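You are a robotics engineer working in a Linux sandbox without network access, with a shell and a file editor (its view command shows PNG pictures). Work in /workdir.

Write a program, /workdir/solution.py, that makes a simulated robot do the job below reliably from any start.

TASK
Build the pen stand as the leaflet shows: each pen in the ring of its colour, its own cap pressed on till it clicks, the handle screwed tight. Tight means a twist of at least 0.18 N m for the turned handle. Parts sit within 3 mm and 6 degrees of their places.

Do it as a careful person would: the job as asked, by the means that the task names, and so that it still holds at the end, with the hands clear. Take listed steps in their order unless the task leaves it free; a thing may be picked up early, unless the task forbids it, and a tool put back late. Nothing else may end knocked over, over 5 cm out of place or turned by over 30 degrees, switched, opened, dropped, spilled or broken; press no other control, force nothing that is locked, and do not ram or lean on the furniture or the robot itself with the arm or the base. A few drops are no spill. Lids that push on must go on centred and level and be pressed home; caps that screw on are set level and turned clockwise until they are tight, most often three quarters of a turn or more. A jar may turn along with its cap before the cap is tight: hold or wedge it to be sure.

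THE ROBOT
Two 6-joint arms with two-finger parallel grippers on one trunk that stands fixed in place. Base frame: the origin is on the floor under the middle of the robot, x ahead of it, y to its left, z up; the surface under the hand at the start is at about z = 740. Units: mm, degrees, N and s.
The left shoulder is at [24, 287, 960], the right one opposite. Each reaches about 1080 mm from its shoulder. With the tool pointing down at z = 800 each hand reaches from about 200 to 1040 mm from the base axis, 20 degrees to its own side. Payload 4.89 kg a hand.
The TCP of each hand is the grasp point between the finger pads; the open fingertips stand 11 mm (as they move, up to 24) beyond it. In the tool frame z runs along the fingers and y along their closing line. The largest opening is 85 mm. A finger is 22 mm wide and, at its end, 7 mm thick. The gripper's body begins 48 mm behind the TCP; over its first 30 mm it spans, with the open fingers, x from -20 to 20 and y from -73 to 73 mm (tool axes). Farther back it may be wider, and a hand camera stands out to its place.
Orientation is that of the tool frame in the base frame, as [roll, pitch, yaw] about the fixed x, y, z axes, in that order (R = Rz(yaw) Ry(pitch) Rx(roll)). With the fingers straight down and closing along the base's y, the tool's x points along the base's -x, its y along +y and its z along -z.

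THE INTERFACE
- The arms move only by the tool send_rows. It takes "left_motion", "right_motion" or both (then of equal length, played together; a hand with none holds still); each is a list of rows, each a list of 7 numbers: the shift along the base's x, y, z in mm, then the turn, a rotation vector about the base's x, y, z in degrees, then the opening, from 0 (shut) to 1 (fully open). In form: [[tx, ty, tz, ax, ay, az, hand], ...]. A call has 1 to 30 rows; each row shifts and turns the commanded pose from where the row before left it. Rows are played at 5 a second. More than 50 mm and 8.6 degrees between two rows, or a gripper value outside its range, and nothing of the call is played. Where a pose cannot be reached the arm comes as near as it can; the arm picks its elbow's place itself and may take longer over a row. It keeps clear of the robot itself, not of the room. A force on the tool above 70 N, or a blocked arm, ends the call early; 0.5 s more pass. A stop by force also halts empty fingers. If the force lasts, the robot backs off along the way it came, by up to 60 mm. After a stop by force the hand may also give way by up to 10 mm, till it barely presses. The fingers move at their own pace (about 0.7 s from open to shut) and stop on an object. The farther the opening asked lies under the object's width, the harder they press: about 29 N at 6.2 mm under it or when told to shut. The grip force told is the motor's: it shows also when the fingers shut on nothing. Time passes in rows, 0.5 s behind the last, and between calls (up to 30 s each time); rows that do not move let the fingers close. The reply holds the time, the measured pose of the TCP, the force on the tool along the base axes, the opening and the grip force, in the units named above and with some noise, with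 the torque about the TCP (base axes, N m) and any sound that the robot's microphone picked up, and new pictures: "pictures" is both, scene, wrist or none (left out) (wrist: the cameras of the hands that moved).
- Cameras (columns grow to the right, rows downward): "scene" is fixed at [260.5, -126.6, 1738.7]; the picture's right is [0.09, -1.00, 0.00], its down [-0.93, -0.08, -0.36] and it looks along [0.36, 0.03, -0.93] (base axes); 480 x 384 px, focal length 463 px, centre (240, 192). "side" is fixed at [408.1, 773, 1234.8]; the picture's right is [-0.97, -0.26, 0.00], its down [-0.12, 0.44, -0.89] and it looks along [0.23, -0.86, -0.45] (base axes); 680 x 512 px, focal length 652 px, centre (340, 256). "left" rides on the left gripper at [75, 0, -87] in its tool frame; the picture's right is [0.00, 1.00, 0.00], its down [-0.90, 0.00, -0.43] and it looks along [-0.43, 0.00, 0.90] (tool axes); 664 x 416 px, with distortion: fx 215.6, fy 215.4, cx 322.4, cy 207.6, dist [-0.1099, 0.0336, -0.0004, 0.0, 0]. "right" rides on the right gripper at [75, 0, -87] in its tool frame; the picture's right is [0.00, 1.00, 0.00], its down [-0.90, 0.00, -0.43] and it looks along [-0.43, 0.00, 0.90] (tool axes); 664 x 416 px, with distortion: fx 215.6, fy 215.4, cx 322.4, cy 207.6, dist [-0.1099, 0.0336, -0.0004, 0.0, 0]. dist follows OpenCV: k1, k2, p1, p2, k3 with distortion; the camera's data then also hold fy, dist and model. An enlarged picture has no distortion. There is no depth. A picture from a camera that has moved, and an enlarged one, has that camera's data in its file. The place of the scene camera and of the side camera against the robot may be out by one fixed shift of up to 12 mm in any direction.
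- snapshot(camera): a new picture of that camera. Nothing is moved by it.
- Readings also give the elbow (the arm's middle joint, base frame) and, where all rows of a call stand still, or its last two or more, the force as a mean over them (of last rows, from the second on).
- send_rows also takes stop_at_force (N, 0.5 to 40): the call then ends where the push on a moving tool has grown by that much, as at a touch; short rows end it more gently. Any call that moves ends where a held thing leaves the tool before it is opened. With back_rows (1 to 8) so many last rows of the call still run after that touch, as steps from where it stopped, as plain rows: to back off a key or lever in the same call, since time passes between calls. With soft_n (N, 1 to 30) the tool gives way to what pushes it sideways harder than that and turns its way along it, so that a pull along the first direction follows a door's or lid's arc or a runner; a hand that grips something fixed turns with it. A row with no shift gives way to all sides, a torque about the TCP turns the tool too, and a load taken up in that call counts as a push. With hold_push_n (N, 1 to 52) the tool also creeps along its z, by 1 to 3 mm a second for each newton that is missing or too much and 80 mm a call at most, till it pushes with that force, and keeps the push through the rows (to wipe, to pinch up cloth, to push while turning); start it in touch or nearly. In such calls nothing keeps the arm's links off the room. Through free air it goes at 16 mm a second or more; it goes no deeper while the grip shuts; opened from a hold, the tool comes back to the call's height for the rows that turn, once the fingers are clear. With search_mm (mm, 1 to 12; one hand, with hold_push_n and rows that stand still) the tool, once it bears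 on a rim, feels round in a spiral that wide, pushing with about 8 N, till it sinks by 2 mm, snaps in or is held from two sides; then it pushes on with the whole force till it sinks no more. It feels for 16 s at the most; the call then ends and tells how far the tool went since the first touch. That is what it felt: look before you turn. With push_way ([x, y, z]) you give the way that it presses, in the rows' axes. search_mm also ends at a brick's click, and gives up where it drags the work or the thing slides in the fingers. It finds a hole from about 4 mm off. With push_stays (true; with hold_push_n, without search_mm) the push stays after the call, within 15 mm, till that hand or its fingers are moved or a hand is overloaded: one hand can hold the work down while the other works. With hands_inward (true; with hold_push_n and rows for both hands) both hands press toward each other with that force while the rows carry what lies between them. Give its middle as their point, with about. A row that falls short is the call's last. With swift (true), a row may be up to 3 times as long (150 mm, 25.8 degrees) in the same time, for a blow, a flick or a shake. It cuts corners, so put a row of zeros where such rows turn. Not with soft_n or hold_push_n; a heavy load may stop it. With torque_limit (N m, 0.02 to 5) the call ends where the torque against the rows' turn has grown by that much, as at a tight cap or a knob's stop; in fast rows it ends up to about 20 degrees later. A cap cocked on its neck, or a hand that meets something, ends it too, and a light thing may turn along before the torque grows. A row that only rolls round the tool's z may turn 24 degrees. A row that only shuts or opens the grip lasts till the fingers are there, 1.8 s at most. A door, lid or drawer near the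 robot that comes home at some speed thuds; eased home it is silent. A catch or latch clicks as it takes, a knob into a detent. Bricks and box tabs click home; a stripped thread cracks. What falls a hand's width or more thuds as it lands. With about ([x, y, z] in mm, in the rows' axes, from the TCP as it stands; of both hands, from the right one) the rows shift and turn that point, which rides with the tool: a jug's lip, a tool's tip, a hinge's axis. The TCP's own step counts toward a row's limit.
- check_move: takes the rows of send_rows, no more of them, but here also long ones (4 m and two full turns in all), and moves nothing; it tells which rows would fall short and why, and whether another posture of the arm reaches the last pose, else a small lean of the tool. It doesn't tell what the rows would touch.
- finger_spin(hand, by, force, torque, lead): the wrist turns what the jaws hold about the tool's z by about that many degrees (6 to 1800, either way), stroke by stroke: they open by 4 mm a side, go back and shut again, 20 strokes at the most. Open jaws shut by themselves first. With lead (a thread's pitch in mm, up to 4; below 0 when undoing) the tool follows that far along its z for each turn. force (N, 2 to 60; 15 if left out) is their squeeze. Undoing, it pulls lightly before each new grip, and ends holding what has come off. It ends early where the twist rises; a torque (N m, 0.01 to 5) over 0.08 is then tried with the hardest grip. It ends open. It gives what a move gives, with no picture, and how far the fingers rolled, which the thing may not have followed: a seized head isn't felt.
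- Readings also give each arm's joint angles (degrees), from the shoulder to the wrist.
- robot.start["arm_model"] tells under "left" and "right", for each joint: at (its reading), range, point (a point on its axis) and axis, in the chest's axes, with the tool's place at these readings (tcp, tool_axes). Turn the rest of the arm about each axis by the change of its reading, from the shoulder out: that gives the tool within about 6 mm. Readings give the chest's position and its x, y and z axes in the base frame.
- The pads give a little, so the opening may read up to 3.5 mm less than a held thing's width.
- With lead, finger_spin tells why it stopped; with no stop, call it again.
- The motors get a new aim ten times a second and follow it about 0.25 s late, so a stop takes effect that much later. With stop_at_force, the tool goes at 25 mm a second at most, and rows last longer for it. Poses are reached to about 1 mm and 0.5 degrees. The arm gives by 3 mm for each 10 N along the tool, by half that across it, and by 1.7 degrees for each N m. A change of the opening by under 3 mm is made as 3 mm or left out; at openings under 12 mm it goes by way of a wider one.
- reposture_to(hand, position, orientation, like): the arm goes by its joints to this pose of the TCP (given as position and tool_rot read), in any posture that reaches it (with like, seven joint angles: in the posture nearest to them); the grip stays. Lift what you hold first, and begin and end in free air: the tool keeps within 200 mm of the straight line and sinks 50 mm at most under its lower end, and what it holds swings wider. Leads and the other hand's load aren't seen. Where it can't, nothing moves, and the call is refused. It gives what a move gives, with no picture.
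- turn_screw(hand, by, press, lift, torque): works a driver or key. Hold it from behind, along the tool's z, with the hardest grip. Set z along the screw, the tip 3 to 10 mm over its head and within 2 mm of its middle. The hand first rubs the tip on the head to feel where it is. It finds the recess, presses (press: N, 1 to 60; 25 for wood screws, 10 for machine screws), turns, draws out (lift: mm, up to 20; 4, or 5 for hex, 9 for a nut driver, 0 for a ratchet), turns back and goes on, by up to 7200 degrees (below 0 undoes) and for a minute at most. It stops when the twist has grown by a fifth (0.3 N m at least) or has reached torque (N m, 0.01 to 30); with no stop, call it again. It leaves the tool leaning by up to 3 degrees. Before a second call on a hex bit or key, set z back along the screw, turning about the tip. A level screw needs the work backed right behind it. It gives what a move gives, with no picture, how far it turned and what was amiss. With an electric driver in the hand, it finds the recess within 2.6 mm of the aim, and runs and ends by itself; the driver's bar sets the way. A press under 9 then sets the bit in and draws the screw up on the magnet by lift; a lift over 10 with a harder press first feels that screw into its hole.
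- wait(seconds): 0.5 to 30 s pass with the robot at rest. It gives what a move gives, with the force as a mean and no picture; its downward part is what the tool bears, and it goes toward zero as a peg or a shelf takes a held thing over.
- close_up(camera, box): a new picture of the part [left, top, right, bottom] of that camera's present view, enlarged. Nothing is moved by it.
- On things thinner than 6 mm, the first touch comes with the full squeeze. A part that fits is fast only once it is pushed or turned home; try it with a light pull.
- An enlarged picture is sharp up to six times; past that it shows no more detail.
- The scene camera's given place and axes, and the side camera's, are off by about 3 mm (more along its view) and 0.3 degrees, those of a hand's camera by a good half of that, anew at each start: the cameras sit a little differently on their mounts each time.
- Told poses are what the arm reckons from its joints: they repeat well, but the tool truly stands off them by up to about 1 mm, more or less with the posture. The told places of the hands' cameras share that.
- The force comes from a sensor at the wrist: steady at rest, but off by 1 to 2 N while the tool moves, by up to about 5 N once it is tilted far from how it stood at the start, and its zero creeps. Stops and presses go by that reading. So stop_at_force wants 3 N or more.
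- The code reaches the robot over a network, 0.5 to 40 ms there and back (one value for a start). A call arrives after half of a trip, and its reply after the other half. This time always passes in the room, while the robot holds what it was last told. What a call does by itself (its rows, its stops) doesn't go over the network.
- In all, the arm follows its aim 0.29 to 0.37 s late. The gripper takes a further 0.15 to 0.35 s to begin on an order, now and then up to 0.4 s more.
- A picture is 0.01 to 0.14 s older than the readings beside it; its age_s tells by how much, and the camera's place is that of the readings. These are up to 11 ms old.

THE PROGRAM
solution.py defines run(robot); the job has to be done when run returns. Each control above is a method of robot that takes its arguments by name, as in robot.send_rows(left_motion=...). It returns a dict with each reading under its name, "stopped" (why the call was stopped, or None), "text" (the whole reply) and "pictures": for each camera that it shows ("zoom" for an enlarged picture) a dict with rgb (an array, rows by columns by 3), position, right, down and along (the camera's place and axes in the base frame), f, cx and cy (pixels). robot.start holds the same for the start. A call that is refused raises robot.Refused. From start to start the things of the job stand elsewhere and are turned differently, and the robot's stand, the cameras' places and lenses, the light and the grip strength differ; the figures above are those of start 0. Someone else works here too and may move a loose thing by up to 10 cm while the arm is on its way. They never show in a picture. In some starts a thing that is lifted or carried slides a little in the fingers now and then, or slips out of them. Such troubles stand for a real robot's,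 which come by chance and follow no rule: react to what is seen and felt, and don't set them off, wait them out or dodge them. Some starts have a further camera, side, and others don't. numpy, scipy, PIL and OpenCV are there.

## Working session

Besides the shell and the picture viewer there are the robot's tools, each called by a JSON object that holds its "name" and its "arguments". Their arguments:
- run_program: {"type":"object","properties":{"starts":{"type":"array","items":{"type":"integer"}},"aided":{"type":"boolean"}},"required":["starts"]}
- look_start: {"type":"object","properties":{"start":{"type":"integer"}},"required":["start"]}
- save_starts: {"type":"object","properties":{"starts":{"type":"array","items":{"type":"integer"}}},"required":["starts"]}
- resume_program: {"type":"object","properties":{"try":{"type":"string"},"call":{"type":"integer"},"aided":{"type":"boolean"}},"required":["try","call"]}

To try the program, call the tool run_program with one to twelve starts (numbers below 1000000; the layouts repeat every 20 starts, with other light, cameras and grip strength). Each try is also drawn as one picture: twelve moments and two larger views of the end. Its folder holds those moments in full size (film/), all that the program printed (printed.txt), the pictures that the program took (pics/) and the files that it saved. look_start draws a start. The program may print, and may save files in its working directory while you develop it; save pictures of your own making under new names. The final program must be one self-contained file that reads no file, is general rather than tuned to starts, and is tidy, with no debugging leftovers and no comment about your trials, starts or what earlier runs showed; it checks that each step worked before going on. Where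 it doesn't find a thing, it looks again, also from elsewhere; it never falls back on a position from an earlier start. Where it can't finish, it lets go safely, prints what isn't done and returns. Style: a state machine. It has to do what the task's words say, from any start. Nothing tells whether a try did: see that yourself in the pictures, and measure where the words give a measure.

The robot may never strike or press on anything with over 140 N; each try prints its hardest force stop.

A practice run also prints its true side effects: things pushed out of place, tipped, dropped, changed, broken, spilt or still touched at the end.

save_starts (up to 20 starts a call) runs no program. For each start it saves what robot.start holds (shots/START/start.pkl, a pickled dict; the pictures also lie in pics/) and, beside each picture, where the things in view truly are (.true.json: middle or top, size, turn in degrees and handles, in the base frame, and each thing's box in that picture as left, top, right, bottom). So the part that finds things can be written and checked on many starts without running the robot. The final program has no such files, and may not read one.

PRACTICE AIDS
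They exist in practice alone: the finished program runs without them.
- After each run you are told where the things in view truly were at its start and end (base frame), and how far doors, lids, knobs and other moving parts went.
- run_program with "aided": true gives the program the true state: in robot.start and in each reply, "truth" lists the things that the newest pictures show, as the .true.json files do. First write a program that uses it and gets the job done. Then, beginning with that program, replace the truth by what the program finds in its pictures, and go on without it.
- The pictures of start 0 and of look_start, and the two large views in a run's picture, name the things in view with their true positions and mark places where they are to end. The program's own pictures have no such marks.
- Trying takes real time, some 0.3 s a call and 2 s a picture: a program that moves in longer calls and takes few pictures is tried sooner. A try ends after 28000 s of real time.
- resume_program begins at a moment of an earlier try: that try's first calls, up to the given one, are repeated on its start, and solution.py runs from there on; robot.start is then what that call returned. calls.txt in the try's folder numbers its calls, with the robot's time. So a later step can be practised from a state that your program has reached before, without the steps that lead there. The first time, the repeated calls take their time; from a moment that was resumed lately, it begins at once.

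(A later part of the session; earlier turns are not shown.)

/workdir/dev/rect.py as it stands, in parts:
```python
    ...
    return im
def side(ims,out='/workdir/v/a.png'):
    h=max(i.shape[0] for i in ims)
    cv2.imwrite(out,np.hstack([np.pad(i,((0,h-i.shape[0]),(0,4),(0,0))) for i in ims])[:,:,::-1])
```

```bash
mkdir -p /workdir/src; cd /workdir; cat > src/10_head.py <<'E'
"""Builds the pen stand: sleeve, clear disc, seven pens, their caps and the handle.

The job is a state machine (class Job). Everything is found with the cameras: the
rings of the base calibrate both hand cameras, and the parts are fitted as solids of
revolution to their outlines. Parts that lie are passed from one hand to the other,
which leaves them along the fingers, ready to be set down from above.
Units are mm, degrees, N and N m.
"""
import itertools
import re

import cv2
import numpy as np
from scipy.optimize import least_squares, linear_sum_assignment

X, Y, UP = np.eye(3)

# The kit. Heights count from the top face of the base.
BASE_RADIUS = 73.0
RING_CIRCLE = 50.0
RING_RADIUS = 17.0
RING_STEP = 360.0 / 7
ROD_TOP = 72.5
TRAY_LEVEL = -24.0
TABLE_LEVEL = -35.0
TABLE_GUESS = 740.0


class Trouble(Exception):
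    """A step did not work out; it may be tried again."""


# ------------------------------------------------------------------ geometry

def unit(v):
    v = np.asarray(v, float)
    return v / np.maximum(np.linalg.norm(v, axis=-1, keepdims=True), 1e-12)


def length(v):
    return float(np.linalg.norm(v))


def turn(vector):
    """The rotation matrix of a rotation vector in degrees."""
    return cv2.Rodrigues(np.radians(np.asarray(vector, float)))[0]


def turn_of(matrix):
    """The rotation vector of a matrix, in degrees."""
    return np.degrees(cv2.Rodrigues(np.ascontiguousarray(matrix, float))[0].ravel())


def angle(a, b):
    return float(np.degrees(np.arctan2(length(np.cross(a, b)), np.dot(a, b))))


def align(a, b):
    """The rotation vector that takes direction a to direction b the shortest way."""
    return unit(np.cross(a, b)) * angle(a, b)


def wrap(value, period=360.0):
    return (value + period / 2) % period - period / 2


def heading(degrees):
    """Level unit vectors with these bearings."""
    a = np.radians(degrees)
    return np.stack([np.cos(a), np.sin(a), 0 * a], -1)


def bearing(v):
    return float(np.degrees(np.arctan2(v[1], v[0])))


def frame(z, x):
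    """Axes with the given z, and with x as near to the given one as can be."""
    z = unit(z)
    x = unit(np.asarray(x, float) - z * np.dot(x, z))
    return np.column_stack([x, np.cross(z, x), z])


def across(axis):
    """Two unit vectors square to an axis."""
    axes = frame(axis, UP if abs(axis[2]) < 0.8 else X)
    return axes[:, 0], axes[:, 1]


def downward(yaw=0.0):
    """Fingers straight down; at yaw 0 the camera is on the robot's side."""
    return turn(UP * yaw) @ np.diag([-1.0, 1.0, -1.0])


def lean_and_yaw(axes):
    lean = align(-UP, axes[:, 2])
    return lean, bearing(-turn(-lean) @ axes[:, 0])
E
cat > src/20_camera.py <<'E'


# ------------------------------------------------------------------ cameras

class View:
    """A picture with the camera that took it."""

    def __init__(self, picture, eye):
        self.eye = eye
        self.rgb = np.asarray(picture["rgb"], np.uint8)
        self.size = np.array(self.rgb.shape[1::-1])
        self.focal = np.array([picture["f"], picture.get("fy", picture["f"])], float)
        self.centre = np.array([picture["cx"], picture["cy"]], float) - 0.5
        self.dist = np.array(picture.get("dist", np.zeros(5)), float)
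        self.told_place = np.array(picture["position"], float)
        self.told_axes = frame(picture["along"], picture["right"])
        self.colours = None
        self.correct()

    def correct(self):
        """Applies what is known about the errors of the camera's mount and of its arm."""
        self.place = self.told_place + self.told_axes @ self.eye.mount[:3] + self.eye.offset
        self.axes = self.told_axes @ turn(self.eye.mount[3:])

    def project(self, points):
        q = (np.asarray(points, float) - self.place) @ self.axes
        n = q[..., :2] / np.maximum(q[..., 2:], 1.0)
        if self.dist.any():
            k1, k2, p1, p2, k3 = self.dist
            x, y = n[..., 0], n[..., 1]
            r2 = np.minimum(x * x + y * y, 9.0)
            gain = 1 + r2 * (k1 + r2 * (k2 + r2 * k3))
            n = np.stack([x * gain + 2 * p1 * x * y + p2 * (r2 + 2 * x * x),
                          y * gain + p1 * (r2 + 2 * y * y) + 2 * p2 * x * y], -1)
        return np.clip(n * self.focal + self.centre, -9000, 9000)

    def rays(self, pixels):
        matrix = np.array([[self.focal[0], 0, self.centre[0]],
                           [0, self.focal[1], self.centre[1]], [0, 0, 1]])
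        pixels = np.asarray(pixels, float).reshape(-1, 1, 2)
        n = cv2.undistortPointsIter(pixels, matrix, self.dist, None, None, (3, 30, 1e-9))
        return unit(np.column_stack([n[:, 0], np.ones(len(n))]) @ self.axes.T)

    def on_level(self, pixels, z):
        rays = self.rays(pixels)
        return self.place + rays * ((z - self.place[2]) / np.minimum(rays[:, 2:], -0.05))

    def scale(self, points):
        """About how many pixels a millimetre spans at these points."""
        points = np.asarray(points, float)
        side = unit(np.cross(points - self.place, self.axes[:, 1]))
        rise = unit(np.cross(points - self.place, side))
        here = self.project(points)
        return np.sqrt(np.linalg.norm(self.project(points + side) - here, axis=-1)
                       * np.linalg.norm(self.project(points + rise) - here, axis=-1)) + 1e-6

    def shows(self, pixels, border=1):
        return np.all((pixels >= border) & (pixels <= self.size - 1 - border), axis=-1)


def sample(image, pixels):
    """The image's values at pixels, an array of any shape that ends in (column, row)."""
    shape = pixels.shape[:-1]
    flat = pixels.reshape(-1, 2).astype(np.float32)
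    count = len(flat)
    flat = np.pad(flat, ((0, -count % 512 if count else 512), (0, 0))).reshape(-1, 512, 2)
    values = cv2.remap(image, flat, None, cv2.INTER_LINEAR, borderMode=cv2.BORDER_REPLICATE)
    return values.reshape((-1,) + image.shape[2:])[:count].reshape(shape + image.shape[2:])


class Eye:
    """A camera, with the corrections and the colours that were learnt for it."""

    def __init__(self, name):
        self.name = name
        self.mount = np.zeros(6)
        self.offset = np.zeros(3)
        self.palette = None
E
cat > src/40_stand.py <<'E'


# ------------------------------------------------------------------ the base

def level_grid(low, high, step, z):
    xs, ys = np.arange(low[0], high[0], step), np.arange(low[1], high[1], step)
    return np.stack(np.meshgrid(xs, ys, [z], indexing="ij"), -1)[:, :, 0]


def spot_base(view, z):
    """Seeks seven coloured rings on a circle. Gives the score, the middle and a ring's bearing."""
    step = 2.0
    grid = level_grid((250, -500), (1000, 500), step, z)
    pixels = view.project(grid)
    rgb = sample(view.rgb, pixels).astype(np.float32) + 8
    tint = rgb / rgb.sum(-1, keepdims=True)
    radius = np.hypot(*np.mgrid[-12:13, -12:13]) * step
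    ring = np.float32((radius > 9.5) & (radius < 15.5))
    around = np.float32((radius > 18.5) & (radius < 22.5))
    contrast = np.linalg.norm(cv2.filter2D(tint, -1, ring / ring.sum() - around / around.sum()),
                              axis=-1)
    contrast = np.sqrt(np.minimum(contrast, 0.2) / 0.2) * view.shows(pixels)
    best = (0.0, grid[0, 0], 0.0)
    for phase in np.arange(0, RING_STEP, 2.0):
        shifts = np.rint(heading(phase + RING_STEP * np.arange(7)) * RING_CIRCLE / step)
        score = sum(np.roll(contrast, (-int(i), -int(j)), (0, 1)) for i, j, _ in shifts) / 7
        index = np.unravel_index(np.argmax(score), score.shape)
        if score[index] > best[0]:
            best = (float(score[index]), grid[index], float(phase))
    return best
E
cat > dev/b.py <<'E'
"""dev: loads the program's source files as one module"""
import glob,json,pickle,sys,os
_src=''.join(open(f).read() for f in sorted(glob.glob('/workdir/src/*.py')))
os.makedirs('/tmp/ps',exist_ok=True); _fn='/tmp/ps/ps%d.py'%os.getpid(); open(_fn,'w').write(_src)
exec(compile(_src,_fn,'exec'))
def shot_truth(S):
    T={}
    for f in glob.glob(f'/workdir/shots/{S}/pics/*.true.json'):
        j=json.load(open(f)); L=j if isinstance(j,list) else j.get('things',j)
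        for t in L: T[t['name']]=t
    return T
def mont(ims,cols,out='/workdir/v/a.png',w=None,h=None,tags=None):
    w=w or max(i.shape[1] for i in ims); h=h or int(max(i.shape[0]*w/i.shape[1] for i in ims)); o=[]
    for k,i in enumerate(ims):
        if i.ndim==2: i=np.dstack([i]*3)
        if i.dtype!=np.uint8: i=np.uint8(np.clip(i*255.,0,255))
        sc=min(w/i.shape[1],h/i.shape[0]); j=cv2.resize(i,None,fx=sc,fy=sc,interpolation=cv2.INTER_AREA if sc<1 else cv2.INTER_LINEAR)[:h,:w]
        c=np.zeros((h,w,3),np.uint8); c[:j.shape[0],:j.shape[1]]=j
        if tags: cv2.putText(c,str(tags[k]),(4,14),0,.45,(255,255,255),1)
        o.append(c)
    o+=[o[0]*0]*(-len(o)%cols)
    cv2.imwrite(out,np.vstack([np.hstack(o[i:i+cols]) for i in range(0,len(o),cols)])[:,:,::-1])
np.set_printoptions(precision=2,suppress=True,linewidth=170)
E
cat > dev/t.py <<'E'
from b import *
import time
for S in range(20):
    T=shot_truth(S); B=np.array(T['purple paint pen']['centre'])[:2]+[55,-112]
    st=pickle.load(open(f'/workdir/shots/{S}/start.pkl','rb')); o=[]
    for c in ('scene','left','right'):
        t=time.time(); s,p,ph=spot_base(View(st['pictures'][c],Eye(c)),775); o.append(f'{c} {s:.2f} {p[:2]-B} {ph:.0f}')
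    print(S,*o,'%.2f'%(time.time()-t),sep=' | ')
E
python dev/t.py
```

```text
0 | scene 0.79 [2. 6.] 26 | left 0.80 [2. 4.] 26 | right 0.82 [4. 2.] 26 | 0.11
1 | scene 0.71 [4. 0.] 26 | left 0.79 [0. 0.] 26 | right 0.78 [0. 0.] 26 | 0.11
2 | scene 0.72 [10.  0.] 26 | left 0.79 [2. 2.] 26 | right 0.80 [2. 0.] 26 | 0.11
3 | scene 0.67 [ 2. -2.] 26 | left 0.81 [2. 2.] 26 | right 0.82 [0. 2.] 26 | 0.12
4 | scene 0.67 [ 6. 10.] 26 | left 0.79 [0. 0.] 26 | right 0.84 [-2.  8.] 26 | 0.12
5 | scene 0.77 [-2.  4.] 26 | left 0.83 [0. 0.] 26 | right 0.80 [0. 0.] 26 | 0.11
6 | scene 0.78 [-2. -2.] 26 | left 0.80 [2. 0.] 26 | right 0.83 [4. 2.] 24 | 0.10
7 | scene 0.70 [12.  0.] 26 | left 0.88 [-2.  2.] 26 | right 0.80 [-2.  4.] 26 | 0.10
8 | scene 0.67 [10.  6.] 26 | left 0.84 [ 0. -4.] 26 | right 0.80 [0. 4.] 26 | 0.10
9 | scene 0.68 [4. 8.] 26 | left 0.78 [ 0. -2.] 26 | right 0.78 [ 0. -2.] 26 | 0.10
10 | scene 0.74 [2. 4.] 26 | left 0.79 [-4.  2.] 26 | right 0.84 [-2.  8.] 26 | 0.10
11 | scene 0.78 [ 6. 10.] 26 | left 0.84 [-2.  0.] 26 | right 0.83 [ 2. -2.] 26 | 0.10
12 | scene 0.80 [ 0. 10.] 26 | left 0.84 [0. 0.] 26 | right 0.84 [4. 2.] 26 | 0.10
13 | scene 0.73 [ 0. -8.] 26 | left 0.84 [0. 2.] 26 | right 0.81 [2. 2.] 26 | 0.12
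14 | scene 0.69 [ 6. -2.] 26 | left 0.79 [4. 0.] 26 | right 0.72 [0. 0.] 26 | 0.12
15 | scene 0.70 [-4.  0.] 26 | left 0.80 [4. 2.] 26 | right 0.80 [2. 2.] 26 | 0.11
16 | scene 0.76 [  0. -10.] 26 | left 0.82 [2. 0.] 26 | right 0.81 [0. 0.] 26 | 0.10
17 | scene 0.71 [-2.  4.] 26 | left 0.82 [2. 2.] 26 | right 0.81 [2. 2.] 26 | 0.11
18 | scene 0.67 [-2.  0.] 26 | left 0.87 [-2.  0.] 26 | right 0.79 [0. 2.] 26 | 0.11
19 | scene 0.78 [ 0. -6.] 26 | left 0.80 [2. 0.] 26 | right 0.84 [ 2. -2.] 26 | 0.09
```

```bash
cd /workdir; cat > src/30_arm.py <<'E'


# ------------------------------------------------------------------ the robot

class Arm:
    """One arm: its readings, its kinematics and the rows that take it to a pose."""

    JOINTS = (0, 1, 3, 4, 5, 6)

    def __init__(self, name, readings, eye):
        self.name = name
        self.side = 1.0 if name == "left" else -1.0
        self.readings = readings
        self.eye = eye
        self.model = {k: np.array(v, float) for k, v in readings["arm_model"][name].items()}
        self.opening = float(np.clip(self.width / FULL_WIDTH, 0, 1))
        self.load = None

    def read(self, what):
        return np.array(self.readings[f"{self.name}_{what}"], float)

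    @property
    def place(self):
        return self.read("position") + self.eye.offset

    @property
    def axes(self):
        roll, pitch, yaw = self.read("tool_rot")
        return turn(UP * yaw) @ turn(Y * pitch) @ turn(X * roll)

    @property
    def width(self):
        return float(self.read("grip_width"))

    def forward(self, joints):
        """The tool's pose at these joint angles, and its derivatives per radian."""
        model, axes, shift, lines = self.model, np.eye(3), np.zeros(3), []
        for j in self.JOINTS:
            axis, point = axes @ model["axis"][j], axes @ model["point"][j] + shift
            step = turn(axis * (joints[j] - model["at"][j]))
            axes, shift = step @ axes, step @ (shift - point) + point
            lines.append((axis, point))
        tcp = axes @ model["tcp"] + shift
        axis, point = np.array(lines).transpose(1, 0, 2)
        slopes = np.vstack([np.cross(axis, tcp - point).T, axis.T])
        return tcp + self.readings["chest position"], axes @ model["tool_axes"].T, slopes

    def follow(self, joints, poses):
        """The joint angles after passing through the poses, or None if one is out of reach."""
        joints, active = joints.copy(), list(self.JOINTS)
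        low, high = (self.model["range"][active] + [3, -3]).T
        low[2] += 6
        for place, axes in poses:
            for _ in range(8):
                now, now_axes, slopes = self.forward(joints)
                error = np.append(place - now, np.radians(turn_of(axes @ now_axes.T)))
                if length(error[:3]) < 1 and length(error[3:]) < 0.01:
                    break
                step = np.degrees(np.linalg.lstsq(slopes, error, rcond=None)[0])
                joints[active] += step * min(1.0, 20 / (np.abs(step).max() + 1e-9))
            else:
                return None
            if np.any(joints[active] < low) or np.any(joints[active] > high):
                return None
        return joints

    def way(self, start, goal, joints, step=45.0, least=1):
        """Poses on a straight line, turning the way round that the wrist allows."""
        (lean, yaw), (goal_lean, goal_yaw) = lean_and_yaw(start[1]), lean_and_yaw(goal[1])
        short = wrap(goal_yaw - yaw)
        for spin in (short, short - np.copysign(360, short)):
            count = int(np.ceil(max(least, length(goal[0] - start[0]) / step,
                                    (length(goal_lean - lean) + abs(spin)) / 8)))
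            poses = [(start[0] + (goal[0] - start[0]) * t,
                      turn(lean + (goal_lean - lean) * t) @ downward(yaw + spin * t))
                     for t in np.arange(1, count + 1) / count]
            reached = self.follow(joints, poses)
            if reached is not None:
                return poses, reached
        raise Trouble(f"the {self.name} arm cannot reach {np.rint(goal[0])}")

    def reaches(self, *stops):
        try:
            self.rows(stops)
        except Trouble:
            return False
        return True

    def rows(self, stops, step=45.0, least=1):
        """Rows that lead through the poses, with a pause at each corner."""
        pose, joints, rows = (self.place, self.axes), self.read("joint angles"), []
        for stop in stops:
            poses, joints = self.way(pose, stop, joints, step, least)
            rows += self.still(1 if rows else 0)
            for following in poses:
                rows.append(self.row(following[0] - pose[0], turn_of(following[1] @ pose[1].T)))
                pose = following
        return rows

    def row(self, shift=(0, 0, 0), spin=(0, 0, 0)):
        return [*map(float, shift), *map(float, spin), self.opening]

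    def still(self, count):
        return [self.row()] * count


class Rig:
    """The robot's controls, with the newest readings."""

    def __init__(self, robot):
        self.robot = robot
        self.readings = dict(robot.start)
        self.eyes = {name: Eye(name) for name in ("left", "right", "scene")}
        self.arms = [Arm(name, self.readings, self.eyes[name]) for name in ("left", "right")]
        self.lenses = {}

    def call(self, control, **arguments):
        try:
            reply = getattr(self.robot, control)(**arguments)
        except self.robot.Refused as refusal:
            raise Trouble(f"{control} was refused: {refusal}") from refusal
        self.readings.update({k: v for k, v in reply.items() if k != "pictures"})
        return reply

    def play(self, arm, rows, **options):
        """Plays rows until they end or are stopped. Gives the last reply."""
        for first in range(0, len(rows), 30):
            motion = {f"{arm.name}_motion": rows[first:first + 30]}
            reply = self.call("send_rows", **motion, **options)
            if reply["stopped"]:
                break
        return reply

    def move(self, arm, *stops, step=45.0, least=1):
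        """Moves through free air, and checks that the hand got there."""
        reply = self.play(arm, arm.rows(stops, step, least) + arm.still(1))
        if reply["stopped"]:
            raise Trouble(f"the {arm.name} arm was stopped: {reply['stopped']}")
        place, axes = stops[-1]
        if length(arm.place - place) > 8 or length(turn_of(arm.axes @ axes.T)) > 4:
            raise Trouble(f"the {arm.name} hand did not get to {np.rint(place)}")

    def feel(self, arm, place, axes, force=5.0, step=4.0):
        """Moves slowly to a pose. Tells whether a touch ended the move."""
        rows = arm.rows([(place, axes)], step)
        return bool(self.play(arm, rows, stop_at_force=force)["stopped"])

    def grip(self, arm, width):
        """Drives the fingers to a width and gives the width that they came to."""
        arm.opening = float(np.clip(width / FULL_WIDTH, 0, 1))
        self.play(arm, arm.still(2))
        return arm.width

    def picture(self, name):
        """The camera's whole view."""
        picture = self.call("snapshot", camera=name)["pictures"][name]
        view = View(picture, self.eyes[name])
        place, axes = self.carrier(name)
        self.lenses[name] = (picture, (view.told_place - place) @ axes, axes.T @ view.told_axes)
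        return view

    def carrier(self, name):
        """The told pose of what the camera is mounted on."""
        for arm in self.arms:
            if arm.name == name:
                return arm.read("position"), arm.axes
        return np.zeros(3), np.eye(3)

    def close_up(self, name, points):
        """An enlarged picture that holds these points."""
        if name not in self.lenses:
            self.picture(name)
        (picture, seat, seat_axes), (place, axes) = self.lenses[name], self.carrier(name)
        right, _, along = (axes @ seat_axes).T
        lens = View(dict(picture, position=place + axes @ seat, right=right, along=along),
                    self.eyes[name])
        pixels = lens.project(points)
        low, high = pixels.min(0), pixels.max(0)
        share = np.max((high - low) / lens.size)
        if share > 0.75:
            return self.picture(name)
        half = lens.size * max(share, 1 / 5) / 2
        middle = np.clip((low + high) / 2, half, lens.size - half)
        box = [int(round(v)) for v in (*(middle - half), *(middle + half))]
        return View(self.call("close_up", camera=name, box=box)["pictures"]["zoom"], lens.eye)
E
sed -i 's/^TABLE_GUESS = 740.0/TABLE_GUESS = 740.0\n\n# The gripper.\nFULL_WIDTH = 85.0/' src/10_head.py
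cat > dev/wrap.py <<'E'
"""dev: records pictures and calls"""
import pickle,time,json
class Spy:
    def __init__(s,robot):
        s.r=robot; s.start=robot.start; s.Refused=robot.Refused; s.pics=[]; s.n=0; s.f=open('dev.txt','w'); s.tag=''; s.truth={}; s.state={}; s.t0=time.time()
        s._take(robot.start)
    def log(s,*a): print(*a,file=s.f,flush=True)
    def _take(s,r):
        for t in r.get('truth') or []: s.truth[t['name']]=t
        s.state.update({k:v for k,v in r.items() if k not in('pictures','text','truth')})
    def __getattr__(s,name):
        fn=getattr(s.r,name)
        def call(**k):
            r=fn(**k); s.n+=1; s._take(r)
            for c,p in (r.get('pictures') or {}).items():
                import cv2
                q=dict(p); q['rgb']=cv2.imencode('.png',p['rgb'],[cv2.IMWRITE_PNG_COMPRESSION,1])[1]
                s.pics.append(dict(n=s.n,cam=k.get('camera',c),pic=q,tag=s.tag,truth=dict(s.truth),state=dict(s.state)))
            return r
        return call
    def save(s): pickle.dump(s.pics,open('log.pkl','wb'))
E
cat >> dev/b.py <<'E'
def load(run):
    if not os.path.isdir(run): run=sorted(glob.glob(f'/workdir/runs/{run}'))[-1]
    L=pickle.load(open(run+'/log.pkl','rb'))
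    for e in L: e['pic']['rgb']=cv2.imdecode(e['pic']['rgb'],-1)
    return L
E
cat > solution.py <<'E'
import sys; sys.path.insert(0,'/workdir/dev')
from b import *
from wrap import Spy
def run(robot):
    s=Spy(robot); g=Rig(s)
    try:
        s.tag='start'
        vs=[g.picture(n) for n in ('left','right','scene')]
        _,B,ph=spot_base(vs[0],775)
        park=lambda a:(B+[-60,a.side*260,225],downward())
        for a in g.arms: g.move(a,park(a))
        s.tag='park'
        for n in ('left','right','scene'): g.picture(n)
        box=lambda c,r: c+np.array(list(itertools.product((-r,r),(-r,r),(0,))))
        s.tag='scenez'
        for y in (-200,200): g.close_up('scene',B+np.array([[-200,y-240,-20],[230,y+240,-20]]))
        for a in g.arms:
            s.tag='cal'
            for yaw,lean,d in [(-80,(0,0),160),(0,(0,25),180),(80,(0,0),250),(80,(0,0),160),(0,(-25,0),180),(0,(25,0),180)]:
                R=turn([-a.side*lean[0],-lean[1],0])@downward(yaw*a.side)
                g.move(a,(B-R[:,2]*d,R)); g.close_up(a.name,box(B,72))
            s.tag='survey'
            for x,y in [(-60,140),(60,140),(60,290),(-60,290)]:
                g.move(a,(B+[x,a.side*y,170],downward())); g.picture(a.name)
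            for n,t in list(s.truth.items()):
                p=np.array(t['centre'])
                if ('cap' in n and (p[1]-B[1])*a.side>0) or ('sleeve' in n and (p[1]-B[1])*a.side>0) or (a.side>0 and ('disc' in n or 'red paint' in n or 'orange paint' in n)):
                    s.tag=n; r=80 if 'disc' in n else 45
                    q=np.array([min(p[0],B[0]+100),p[1],915])
                    for dy in (-70,70):
                        try: g.move(a,(q+[0,dy,0],downward())); g.close_up(a.name,np.vstack([box(p,r)+[0,0,-r/2],box(p,r)+[0,0,r/2]]))
                        except Trouble as e: s.log(n,e)
            g.move(a,park(a))
        print(s.n,len(s.pics),g.readings['t'])
    finally: s.save()
E
```

```text
(no output)
```

{"name": "run_program", "arguments": {"starts": [1,15,16,18,14,3], "aided": true}}

```text
start 1: the program ran to its end; ended at 99 s after 96 calls; force stops 0; side effects: none; picture: runs/015_start1/film.png
truly, at the start (base frame, mm): wooden sleeve middle [532.0, -162.0, 751.0], turned 95.0 degrees; clear guide disc middle [749.0, 355.0, 761.0], turned -122.0 degrees; red paint pen middle [595.0, 189.0, 812.0], turned -90.0 degrees; orange paint pen middle [775.0, 165.0, 812.0], turned -90.0 degrees; yellow paint pen middle [595.0, 330.0, 812.0], turned -90.0 degrees; green paint pen middle [720.0, 165.0, 812.0], turned -90.0 degrees; blue paint pen middle [595.0, 236.0, 812.0], turned -90.0 degrees; purple paint pen middle [595.0, 142.0, 812.0], turned -90.0 degrees; pink paint pen middle [595.0, 283.0, 812.0], turned -90.0 degrees; red pen cap middle [751.0, -308.0, 759.0], turned -174.0 degrees; orange pen cap middle [644.0, -99.0, 759.0], turned 35.0 degrees; yellow pen cap middle [717.0, -111.0, 759.0], turned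 -23.0 degrees; green pen cap middle [526.0, -294.0, 748.0], turned -39.0 degrees; blue pen cap middle [752.0, 57.0, 759.0], turned -49.0 degrees; purple pen cap middle [680.0, -215.0, 759.0], turned -36.0 degrees; pink pen cap middle [716.0, -216.0, 759.0], turned 134.0 degrees
truly, at the end (base frame, mm): wooden sleeve middle [532.0, -162.0, 751.0], turned 95.0 degrees; clear guide disc middle [749.0, 355.0, 761.0], turned -122.0 degrees; red paint pen middle [595.0, 189.0, 812.0], turned -90.0 degrees; orange paint pen middle [775.0, 165.0, 812.0], turned -90.0 degrees; yellow paint pen middle [595.0, 330.0, 812.0], turned -90.0 degrees; green paint pen middle [720.0, 165.0, 812.0], turned -90.0 degrees; blue paint pen middle [595.0, 236.0, 812.0], turned -90.0 degrees; purple paint pen middle [595.0, 142.0, 812.0], turned -90.0 degrees; pink paint pen middle [595.0, 283.0, 812.0], turned -90.0 degrees; red pen cap middle [751.0, -308.0, 759.0], turned -174.0 degrees; orange pen cap middle [644.0, -99.0, 759.0], turned 35.0 degrees; yellow pen cap middle [717.0, -111.0, 759.0], turned -23.0 degrees; green pen cap middle [526.0, -294.0, 748.0], turned -39.0 degrees; blue pen cap middle [752.0, 57.0, 759.0], turned -49.0 degrees; purple pen cap middle [680.0, -215.0, 759.0], turned -36.0 degrees; pink pen cap middle [716.0, -216.0, 759.0], turned 134.0 degrees
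96 50 98.7

start 15: the program crashed; ended at 58 s after 59 calls; force stops 0; side effects: none; picture: runs/015_start15/film.png
truly, at the start (base frame, mm): wooden sleeve middle [530.0, -54.0, 751.0], turned 101.0 degrees; clear guide disc middle [798.0, 408.0, 761.0], turned 26.0 degrees; red paint pen middle [595.0, 239.0, 812.0], turned -90.0 degrees; orange paint pen middle [775.0, 215.0, 812.0], turned -90.0 degrees; yellow paint pen middle [595.0, 380.0, 812.0], turned -90.0 degrees; green paint pen middle [720.0, 215.0, 812.0], turned -90.0 degrees; blue paint pen middle [595.0, 286.0, 812.0], turned -90.0 degrees; purple paint pen middle [595.0, 192.0, 812.0], turned -90.0 degrees; pink paint pen middle [595.0, 333.0, 812.0], turned -90.0 degrees; red pen cap middle [674.0, 226.0, 759.0], turned -78.0 degrees; orange pen cap middle [643.0, -246.0, 759.0], turned -100.0 degrees; yellow pen cap middle [740.0, -57.0, 759.0], turned 104.0 degrees; green pen cap middle [556.0, -281.0, 754.0], turned 176.0 degrees; blue pen cap middle [705.0, -139.0, 759.0], turned -140.0 degrees; purple pen cap middle [734.0, -256.0, 759.0], turned 109.0 degrees; pink pen cap middle [646.0, 285.0, 759.0], turned -16.0 degrees
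truly, at the end (base frame, mm): wooden sleeve middle [530.0, -54.0, 751.0], turned 101.0 degrees; clear guide disc middle [798.0, 408.0, 761.0], turned 26.0 degrees; red paint pen middle [595.0, 239.0, 812.0], turned -90.0 degrees; orange paint pen middle [775.0, 215.0, 812.0], turned -90.0 degrees; yellow paint pen middle [595.0, 380.0, 812.0], turned -90.0 degrees; green paint pen middle [720.0, 215.0, 812.0], turned -90.0 degrees; blue paint pen middle [595.0, 286.0, 812.0], turned -90.0 degrees; purple paint pen middle [595.0, 192.0, 812.0], turned -90.0 degrees; pink paint pen middle [595.0, 333.0, 812.0], turned -90.0 degrees; red pen cap middle [674.0, 226.0, 759.0], turned -78.0 degrees; orange pen cap middle [643.0, -246.0, 759.0], turned -100.0 degrees; yellow pen cap middle [740.0, -57.0, 759.0], turned 104.0 degrees; green pen cap middle [556.0, -281.0, 754.0], turned 176.0 degrees; blue pen cap middle [705.0, -139.0, 759.0], turned -140.0 degrees; purple pen cap middle [734.0, -256.0, 759.0], turned 109.0 degrees; pink pen cap middle [646.0, 285.0, 759.0], turned -16.0 degrees
Traceback (most recent call last):
  File "solution.py", line 21, in run
    g.move(a,(B-R[:,2]*d,R)); g.close_up(a.name,box(B,72))
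    ~~~~~~^^^^^^^^^^^^^^^^^^
  File "/tmp/ps/ps2070.py", line 314, in move
    reply = self.play(arm, arm.rows(stops, step, least) + arm.still(1))
                           ~~~~~~~~^^^^^^^^^^^^^^^^^^^^
  File "/tmp/ps/ps2070.py", line 271, in rows
    poses, joints = self.way(pose, stop, joints, step, least)
                    ~~~~~~~~^^^^^^^^^^^^^^^^^^^^^^^^^^^^^^^^^
  File "/tmp/ps/ps2070.py", line 258, in way
    raise Trouble(f"the {self.name} arm cannot reach {np.rint(goal[0])}")
b.Trouble: the right arm cannot reach [656. 156. 938.]

start 16: the program ran to its end; ended at 96 s after 96 calls; force stops 0; side effects: none; picture: runs/015_start16/film.png
truly, at the start (base frame, mm): wooden sleeve middle [592.0, -85.0, 771.0], turned -153.0 degrees; clear guide disc middle [750.0, 344.0, 761.0], turned -3.0 degrees; red paint pen middle [545.0, 189.0, 812.0], turned -90.0 degrees; orange paint pen middle [725.0, 165.0, 812.0], turned -90.0 degrees; yellow paint pen middle [545.0, 330.0, 812.0], turned -90.0 degrees; green paint pen middle [670.0, 165.0, 812.0], turned -90.0 degrees; blue paint pen middle [545.0, 236.0, 812.0], turned -90.0 degrees; purple paint pen middle [545.0, 142.0, 812.0], turned -90.0 degrees; pink paint pen middle [545.0, 283.0, 812.0], turned -90.0 degrees; red pen cap middle [604.0, -219.0, 760.0], turned 38.0 degrees; orange pen cap middle [505.0, -120.0, 759.0], turned 42.0 degrees; yellow pen cap middle [687.0, -81.0, 759.0], turned 109.0 degrees; green pen cap middle [474.0, -264.0, 748.0], turned -69.0 degrees; blue pen cap middle [498.0, -193.0, 757.0], turned -85.0 degrees; purple pen cap middle [676.0, -284.0, 759.0], turned 125.0 degrees; pink pen cap middle [434.0, 19.0, 748.0], turned 173.0 degrees
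truly, at the end (base frame, mm): wooden sleeve middle [592.0, -85.0, 771.0], turned -153.0 degrees; clear guide disc middle [750.0, 344.0, 761.0], turned -3.0 degrees; red paint pen middle [545.0, 189.0, 812.0], turned -90.0 degrees; orange paint pen middle [725.0, 165.0, 812.0], turned -90.0 degrees; yellow paint pen middle [545.0, 330.0, 812.0], turned -90.0 degrees; green paint pen middle [670.0, 165.0, 812.0], turned -90.0 degrees; blue paint pen middle [545.0, 236.0, 812.0], turned -90.0 degrees; purple paint pen middle [545.0, 142.0, 812.0], turned -90.0 degrees; pink paint pen middle [545.0, 283.0, 812.0], turned -90.0 degrees; red pen cap middle [604.0, -219.0, 760.0], turned 38.0 degrees; orange pen cap middle [505.0, -120.0, 759.0], turned 42.0 degrees; yellow pen cap middle [687.0, -81.0, 759.0], turned 109.0 degrees; green pen cap middle [474.0, -264.0, 748.0], turned -69.0 degrees; blue pen cap middle [498.0, -193.0, 757.0], turned -85.0 degrees; purple pen cap middle [676.0, -284.0, 759.0], turned 125.0 degrees; pink pen cap middle [434.0, 19.0, 748.0], turned 173.0 degrees
96 50 95.8

start 18: the program ran to its end; ended at 94 s after 96 calls; force stops 0; side effects: none; picture: runs/015_start18/film.png
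truly, at the start (base frame, mm): wooden sleeve middle [481.0, -260.0, 751.0], turned 85.0 degrees; clear guide disc middle [658.0, 295.0, 761.0], turned -60.0 degrees; red paint pen middle [545.0, 139.0, 812.0], turned -90.0 degrees; orange paint pen middle [725.0, 115.0, 812.0], turned -90.0 degrees; yellow paint pen middle [545.0, 280.0, 812.0], turned -90.0 degrees; green paint pen middle [670.0, 115.0, 812.0], turned -90.0 degrees; blue paint pen middle [545.0, 186.0, 812.0], turned -90.0 degrees; purple paint pen middle [545.0, 92.0, 812.0], turned -90.0 degrees; pink paint pen middle [545.0, 233.0, 812.0], turned -90.0 degrees; red pen cap middle [580.0, 102.0, 759.0], turned -6.0 degrees; orange pen cap middle [691.0, -352.0, 759.0], turned -66.0 degrees; yellow pen cap middle [779.0, -289.0, 748.0], turned -173.0 degrees; green pen cap middle [477.0, -346.0, 748.0], turned 168.0 degrees; blue pen cap middle [684.0, -255.0, 759.0], turned -90.0 degrees; purple pen cap middle [602.0, -301.0, 759.0], turned -85.0 degrees; pink pen cap middle [492.0, 120.0, 755.0], turned 112.0 degrees
truly, at the end (base frame, mm): wooden sleeve middle [481.0, -260.0, 751.0], turned 85.0 degrees; clear guide disc middle [658.0, 295.0, 761.0], turned -60.0 degrees; red paint pen middle [545.0, 139.0, 812.0], turned -90.0 degrees; orange paint pen middle [725.0, 115.0, 812.0], turned -90.0 degrees; yellow paint pen middle [545.0, 280.0, 812.0], turned -90.0 degrees; green paint pen middle [670.0, 115.0, 812.0], turned -90.0 degrees; blue paint pen middle [545.0, 186.0, 812.0], turned -90.0 degrees; purple paint pen middle [545.0, 92.0, 812.0], turned -90.0 degrees; pink paint pen middle [545.0, 233.0, 812.0], turned -90.0 degrees; red pen cap middle [580.0, 102.0, 759.0], turned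 -6.0 degrees; orange pen cap middle [691.0, -352.0, 759.0], turned -66.0 degrees; yellow pen cap middle [779.0, -289.0, 748.0], turned -173.0 degrees; green pen cap middle [477.0, -346.0, 748.0], turned 168.0 degrees; blue pen cap middle [684.0, -255.0, 759.0], turned -90.0 degrees; purple pen cap middle [602.0, -301.0, 759.0], turned -85.0 degrees; pink pen cap middle [492.0, 120.0, 755.0], turned 112.0 degrees
96 50 94.2

start 14: the program crashed; ended at 64 s after 63 calls; force stops 0; side effects: none; picture: runs/015_start14/film.png
truly, at the start (base frame, mm): wooden sleeve middle [722.0, -232.0, 771.0], turned -81.0 degrees; clear guide disc middle [793.0, 337.0, 761.0], turned 55.0 degrees; red paint pen middle [645.0, 239.0, 812.0], turned -90.0 degrees; orange paint pen middle [825.0, 215.0, 812.0], turned -90.0 degrees; yellow paint pen middle [645.0, 380.0, 812.0], turned -90.0 degrees; green paint pen middle [770.0, 215.0, 812.0], turned -90.0 degrees; blue paint pen middle [645.0, 286.0, 812.0], turned -90.0 degrees; purple paint pen middle [645.0, 192.0, 812.0], turned -90.0 degrees; pink paint pen middle [645.0, 333.0, 812.0], turned -90.0 degrees; red pen cap middle [715.0, 180.0, 759.0], turned -90.0 degrees; orange pen cap middle [533.0, 75.0, 748.0], turned -32.0 degrees; yellow pen cap middle [809.0, 88.0, 759.0], turned 103.0 degrees; green pen cap middle [640.0, -313.0, 748.0], turned -102.0 degrees; blue pen cap middle [594.0, -171.0, 756.0], turned 78.0 degrees; purple pen cap middle [917.0, -149.0, 748.0], turned -159.0 degrees; pink pen cap middle [568.0, 233.0, 748.0], turned 167.0 degrees
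truly, at the end (base frame, mm): wooden sleeve middle [722.0, -232.0, 771.0], turned -81.0 degrees; clear guide disc middle [793.0, 337.0, 761.0], turned 55.0 degrees; red paint pen middle [645.0, 239.0, 812.0], turned -90.0 degrees; orange paint pen middle [825.0, 215.0, 812.0], turned -90.0 degrees; yellow paint pen middle [645.0, 380.0, 812.0], turned -90.0 degrees; green paint pen middle [770.0, 215.0, 812.0], turned -90.0 degrees; blue paint pen middle [645.0, 286.0, 812.0], turned -90.0 degrees; purple paint pen middle [645.0, 192.0, 812.0], turned -90.0 degrees; pink paint pen middle [645.0, 333.0, 812.0], turned -90.0 degrees; red pen cap middle [715.0, 180.0, 759.0], turned -90.0 degrees; orange pen cap middle [533.0, 75.0, 748.0], turned -32.0 degrees; yellow pen cap middle [809.0, 88.0, 759.0], turned 103.0 degrees; green pen cap middle [640.0, -313.0, 748.0], turned -102.0 degrees; blue pen cap middle [594.0, -171.0, 756.0], turned 78.0 degrees; purple pen cap middle [917.0, -149.0, 748.0], turned -159.0 degrees; pink pen cap middle [568.0, 233.0, 748.0], turned 167.0 degrees
Traceback (most recent call last):
  File "solution.py", line 21, in run
    g.move(a,(B-R[:,2]*d,R)); g.close_up(a.name,box(B,72))
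    ~~~~~~^^^^^^^^^^^^^^^^^^
  File "/tmp/ps/ps2090.py", line 314, in move
    reply = self.play(arm, arm.rows(stops, step, least) + arm.still(1))
                           ~~~~~~~~^^^^^^^^^^^^^^^^^^^^
  File "/tmp/ps/ps2090.py", line 271, in rows
    poses, joints = self.way(pose, stop, joints, step, least)
                    ~~~~~~~~^^^^^^^^^^^^^^^^^^^^^^^^^^^^^^^^^
  File "/tmp/ps/ps2090.py", line 258, in way
    raise Trouble(f"the {self.name} arm cannot reach {np.rint(goal[0])}")
b.Trouble: the right arm cannot reach [702. 156. 938.]

start 3: the program ran to its end; ended at 100 s after 96 calls; force stops 0; side effects: none; picture: runs/015_start3/film.png
truly, at the start (base frame, mm): wooden sleeve middle [655.0, -177.0, 771.0], turned -119.0 degrees; clear guide disc middle [652.0, 374.0, 761.0], turned 160.0 degrees; red paint pen middle [495.0, 239.0, 812.0], turned -90.0 degrees; orange paint pen middle [675.0, 215.0, 812.0], turned -90.0 degrees; yellow paint pen middle [495.0, 380.0, 812.0], turned -90.0 degrees; green paint pen middle [620.0, 215.0, 812.0], turned -90.0 degrees; blue paint pen middle [495.0, 286.0, 812.0], turned -90.0 degrees; purple paint pen middle [495.0, 192.0, 812.0], turned -90.0 degrees; pink paint pen middle [495.0, 333.0, 812.0], turned -90.0 degrees; red pen cap middle [446.0, -144.0, 756.0], turned -100.0 degrees; orange pen cap middle [568.0, -248.0, 759.0], turned -168.0 degrees; yellow pen cap middle [700.0, -183.0, 759.0], turned -96.0 degrees; green pen cap middle [439.0, -249.0, 755.0], turned 81.0 degrees; blue pen cap middle [728.0, -159.0, 748.0], turned 4.0 degrees; purple pen cap middle [662.0, -107.0, 759.0], turned 12.0 degrees; pink pen cap middle [477.0, -59.0, 759.0], turned 161.0 degrees
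truly, at the end (base frame, mm): wooden sleeve middle [655.0, -177.0, 771.0], turned -119.0 degrees; clear guide disc middle [652.0, 374.0, 761.0], turned 160.0 degrees; red paint pen middle [495.0, 239.0, 812.0], turned -90.0 degrees; orange paint pen middle [675.0, 215.0, 812.0], turned -90.0 degrees; yellow paint pen middle [495.0, 380.0, 812.0], turned -90.0 degrees; green paint pen middle [620.0, 215.0, 812.0], turned -90.0 degrees; blue paint pen middle [495.0, 286.0, 812.0], turned -90.0 degrees; purple paint pen middle [495.0, 192.0, 812.0], turned -90.0 degrees; pink paint pen middle [495.0, 333.0, 812.0], turned -90.0 degrees; red pen cap middle [446.0, -144.0, 756.0], turned -100.0 degrees; orange pen cap middle [568.0, -248.0, 759.0], turned -168.0 degrees; yellow pen cap middle [700.0, -183.0, 759.0], turned -96.0 degrees; green pen cap middle [439.0, -249.0, 755.0], turned 81.0 degrees; blue pen cap middle [728.0, -159.0, 748.0], turned 4.0 degrees; purple pen cap middle [662.0, -107.0, 759.0], turned 12.0 degrees; pink pen cap middle [477.0, -59.0, 759.0], turned 161.0 degrees
96 50 100.3
```

```bash
cd /workdir; cat > dev/t.py <<'E'
from b import *
L=load('015_start16')
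print([(i,e['cam'][0],e['tag'][:8]) for i,e in enumerate(L)])
idx=[3,4,6,8,9,14,15,16,17]
mont([L[i]['pic']['rgb'] for i in idx],3,w=600,tags=idx)
E
python dev/t.py
```

```text
[(0, 'l', 'start'), (1, 'r', 'start'), (2, 's', 'start'), (3, 'l', 'park'), (4, 'r', 'park'), (5, 's', 'park'), (6, 's', 'scenez'), (7, 's', 'scenez'), (8, 'l', 'cal'), (9, 'l', 'cal'), (10, 'l', 'cal'), (11, 'l', 'cal'), (12, 'l', 'cal'), (13, 'l', 'cal'), (14, 'l', 'survey'), (15, 'l', 'survey'), (16, 'l', 'survey'), (17, 'l', 'survey'), (18, 'l', 'clear gu'), (19, 'l', 'clear gu'), (20, 'l', 'red pain'), (21, 'l', 'red pain'), (22, 'l', 'orange p'), (23, 'l', 'orange p'), (24, 'r', 'cal'), (25, 'r', 'cal'), (26, 'r', 'cal'), (27, 'r', 'cal'), (28, 'r', 'cal'), (29, 'r', 'cal'), (30, 'r', 'survey'), (31, 'r', 'survey'), (32, 'r', 'survey'), (33, 'r', 'survey'), (34, 'r', 'wooden s'), (35, 'r', 'wooden s'), (36, 'r', 'red pen '), (37, 'r', 'red pen '), (38, 'r', 'orange p'), (39, 'r', 'orange p'), (40, 'r', 'yellow p'), (41, 'r', 'yellow p'), (42, 'r', 'green pe'), (43, 'r', 'green pe'), (44, 'r', 'blue pen'), (45, 'r', 'blue pen'), (46, 'r', 'purple p'), (47, 'r', 'purple p'), (48, 'r', 'pink pen'), (49, 'r', 'pink pen')]
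```

View /workdir/v/a.png

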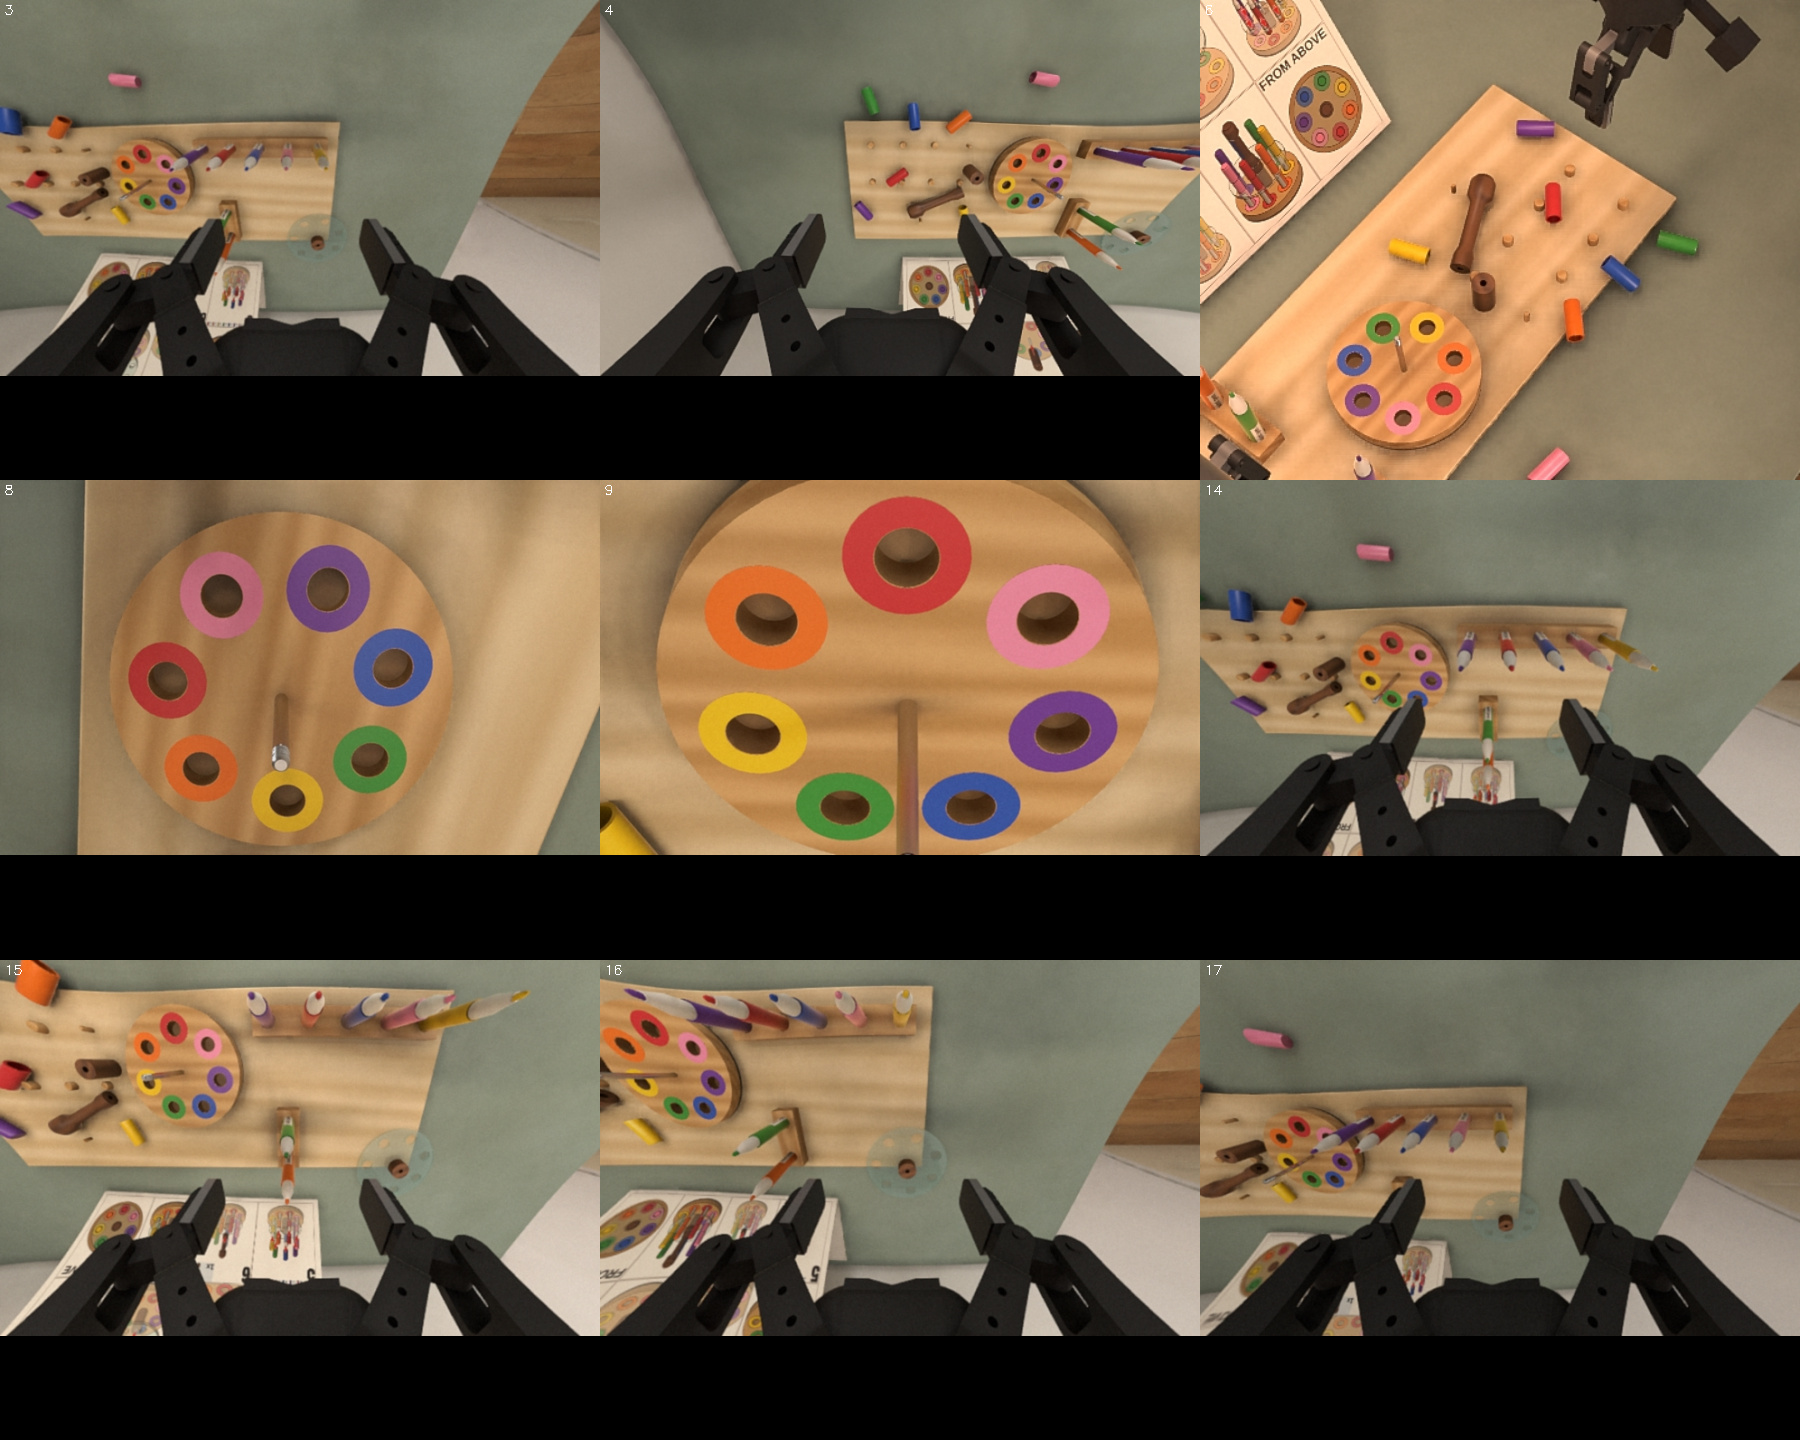

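```bash
cd /workdir; cat > dev/t.py <<'E'
from b import *
L=load('015_start16')
idx=[18,19,20,22]+list(range(34,50))
mont([L[i]['pic']['rgb'] for i in idx],4,w=420,tags=idx)
E
python dev/t.py
```

```text
(no output)
```

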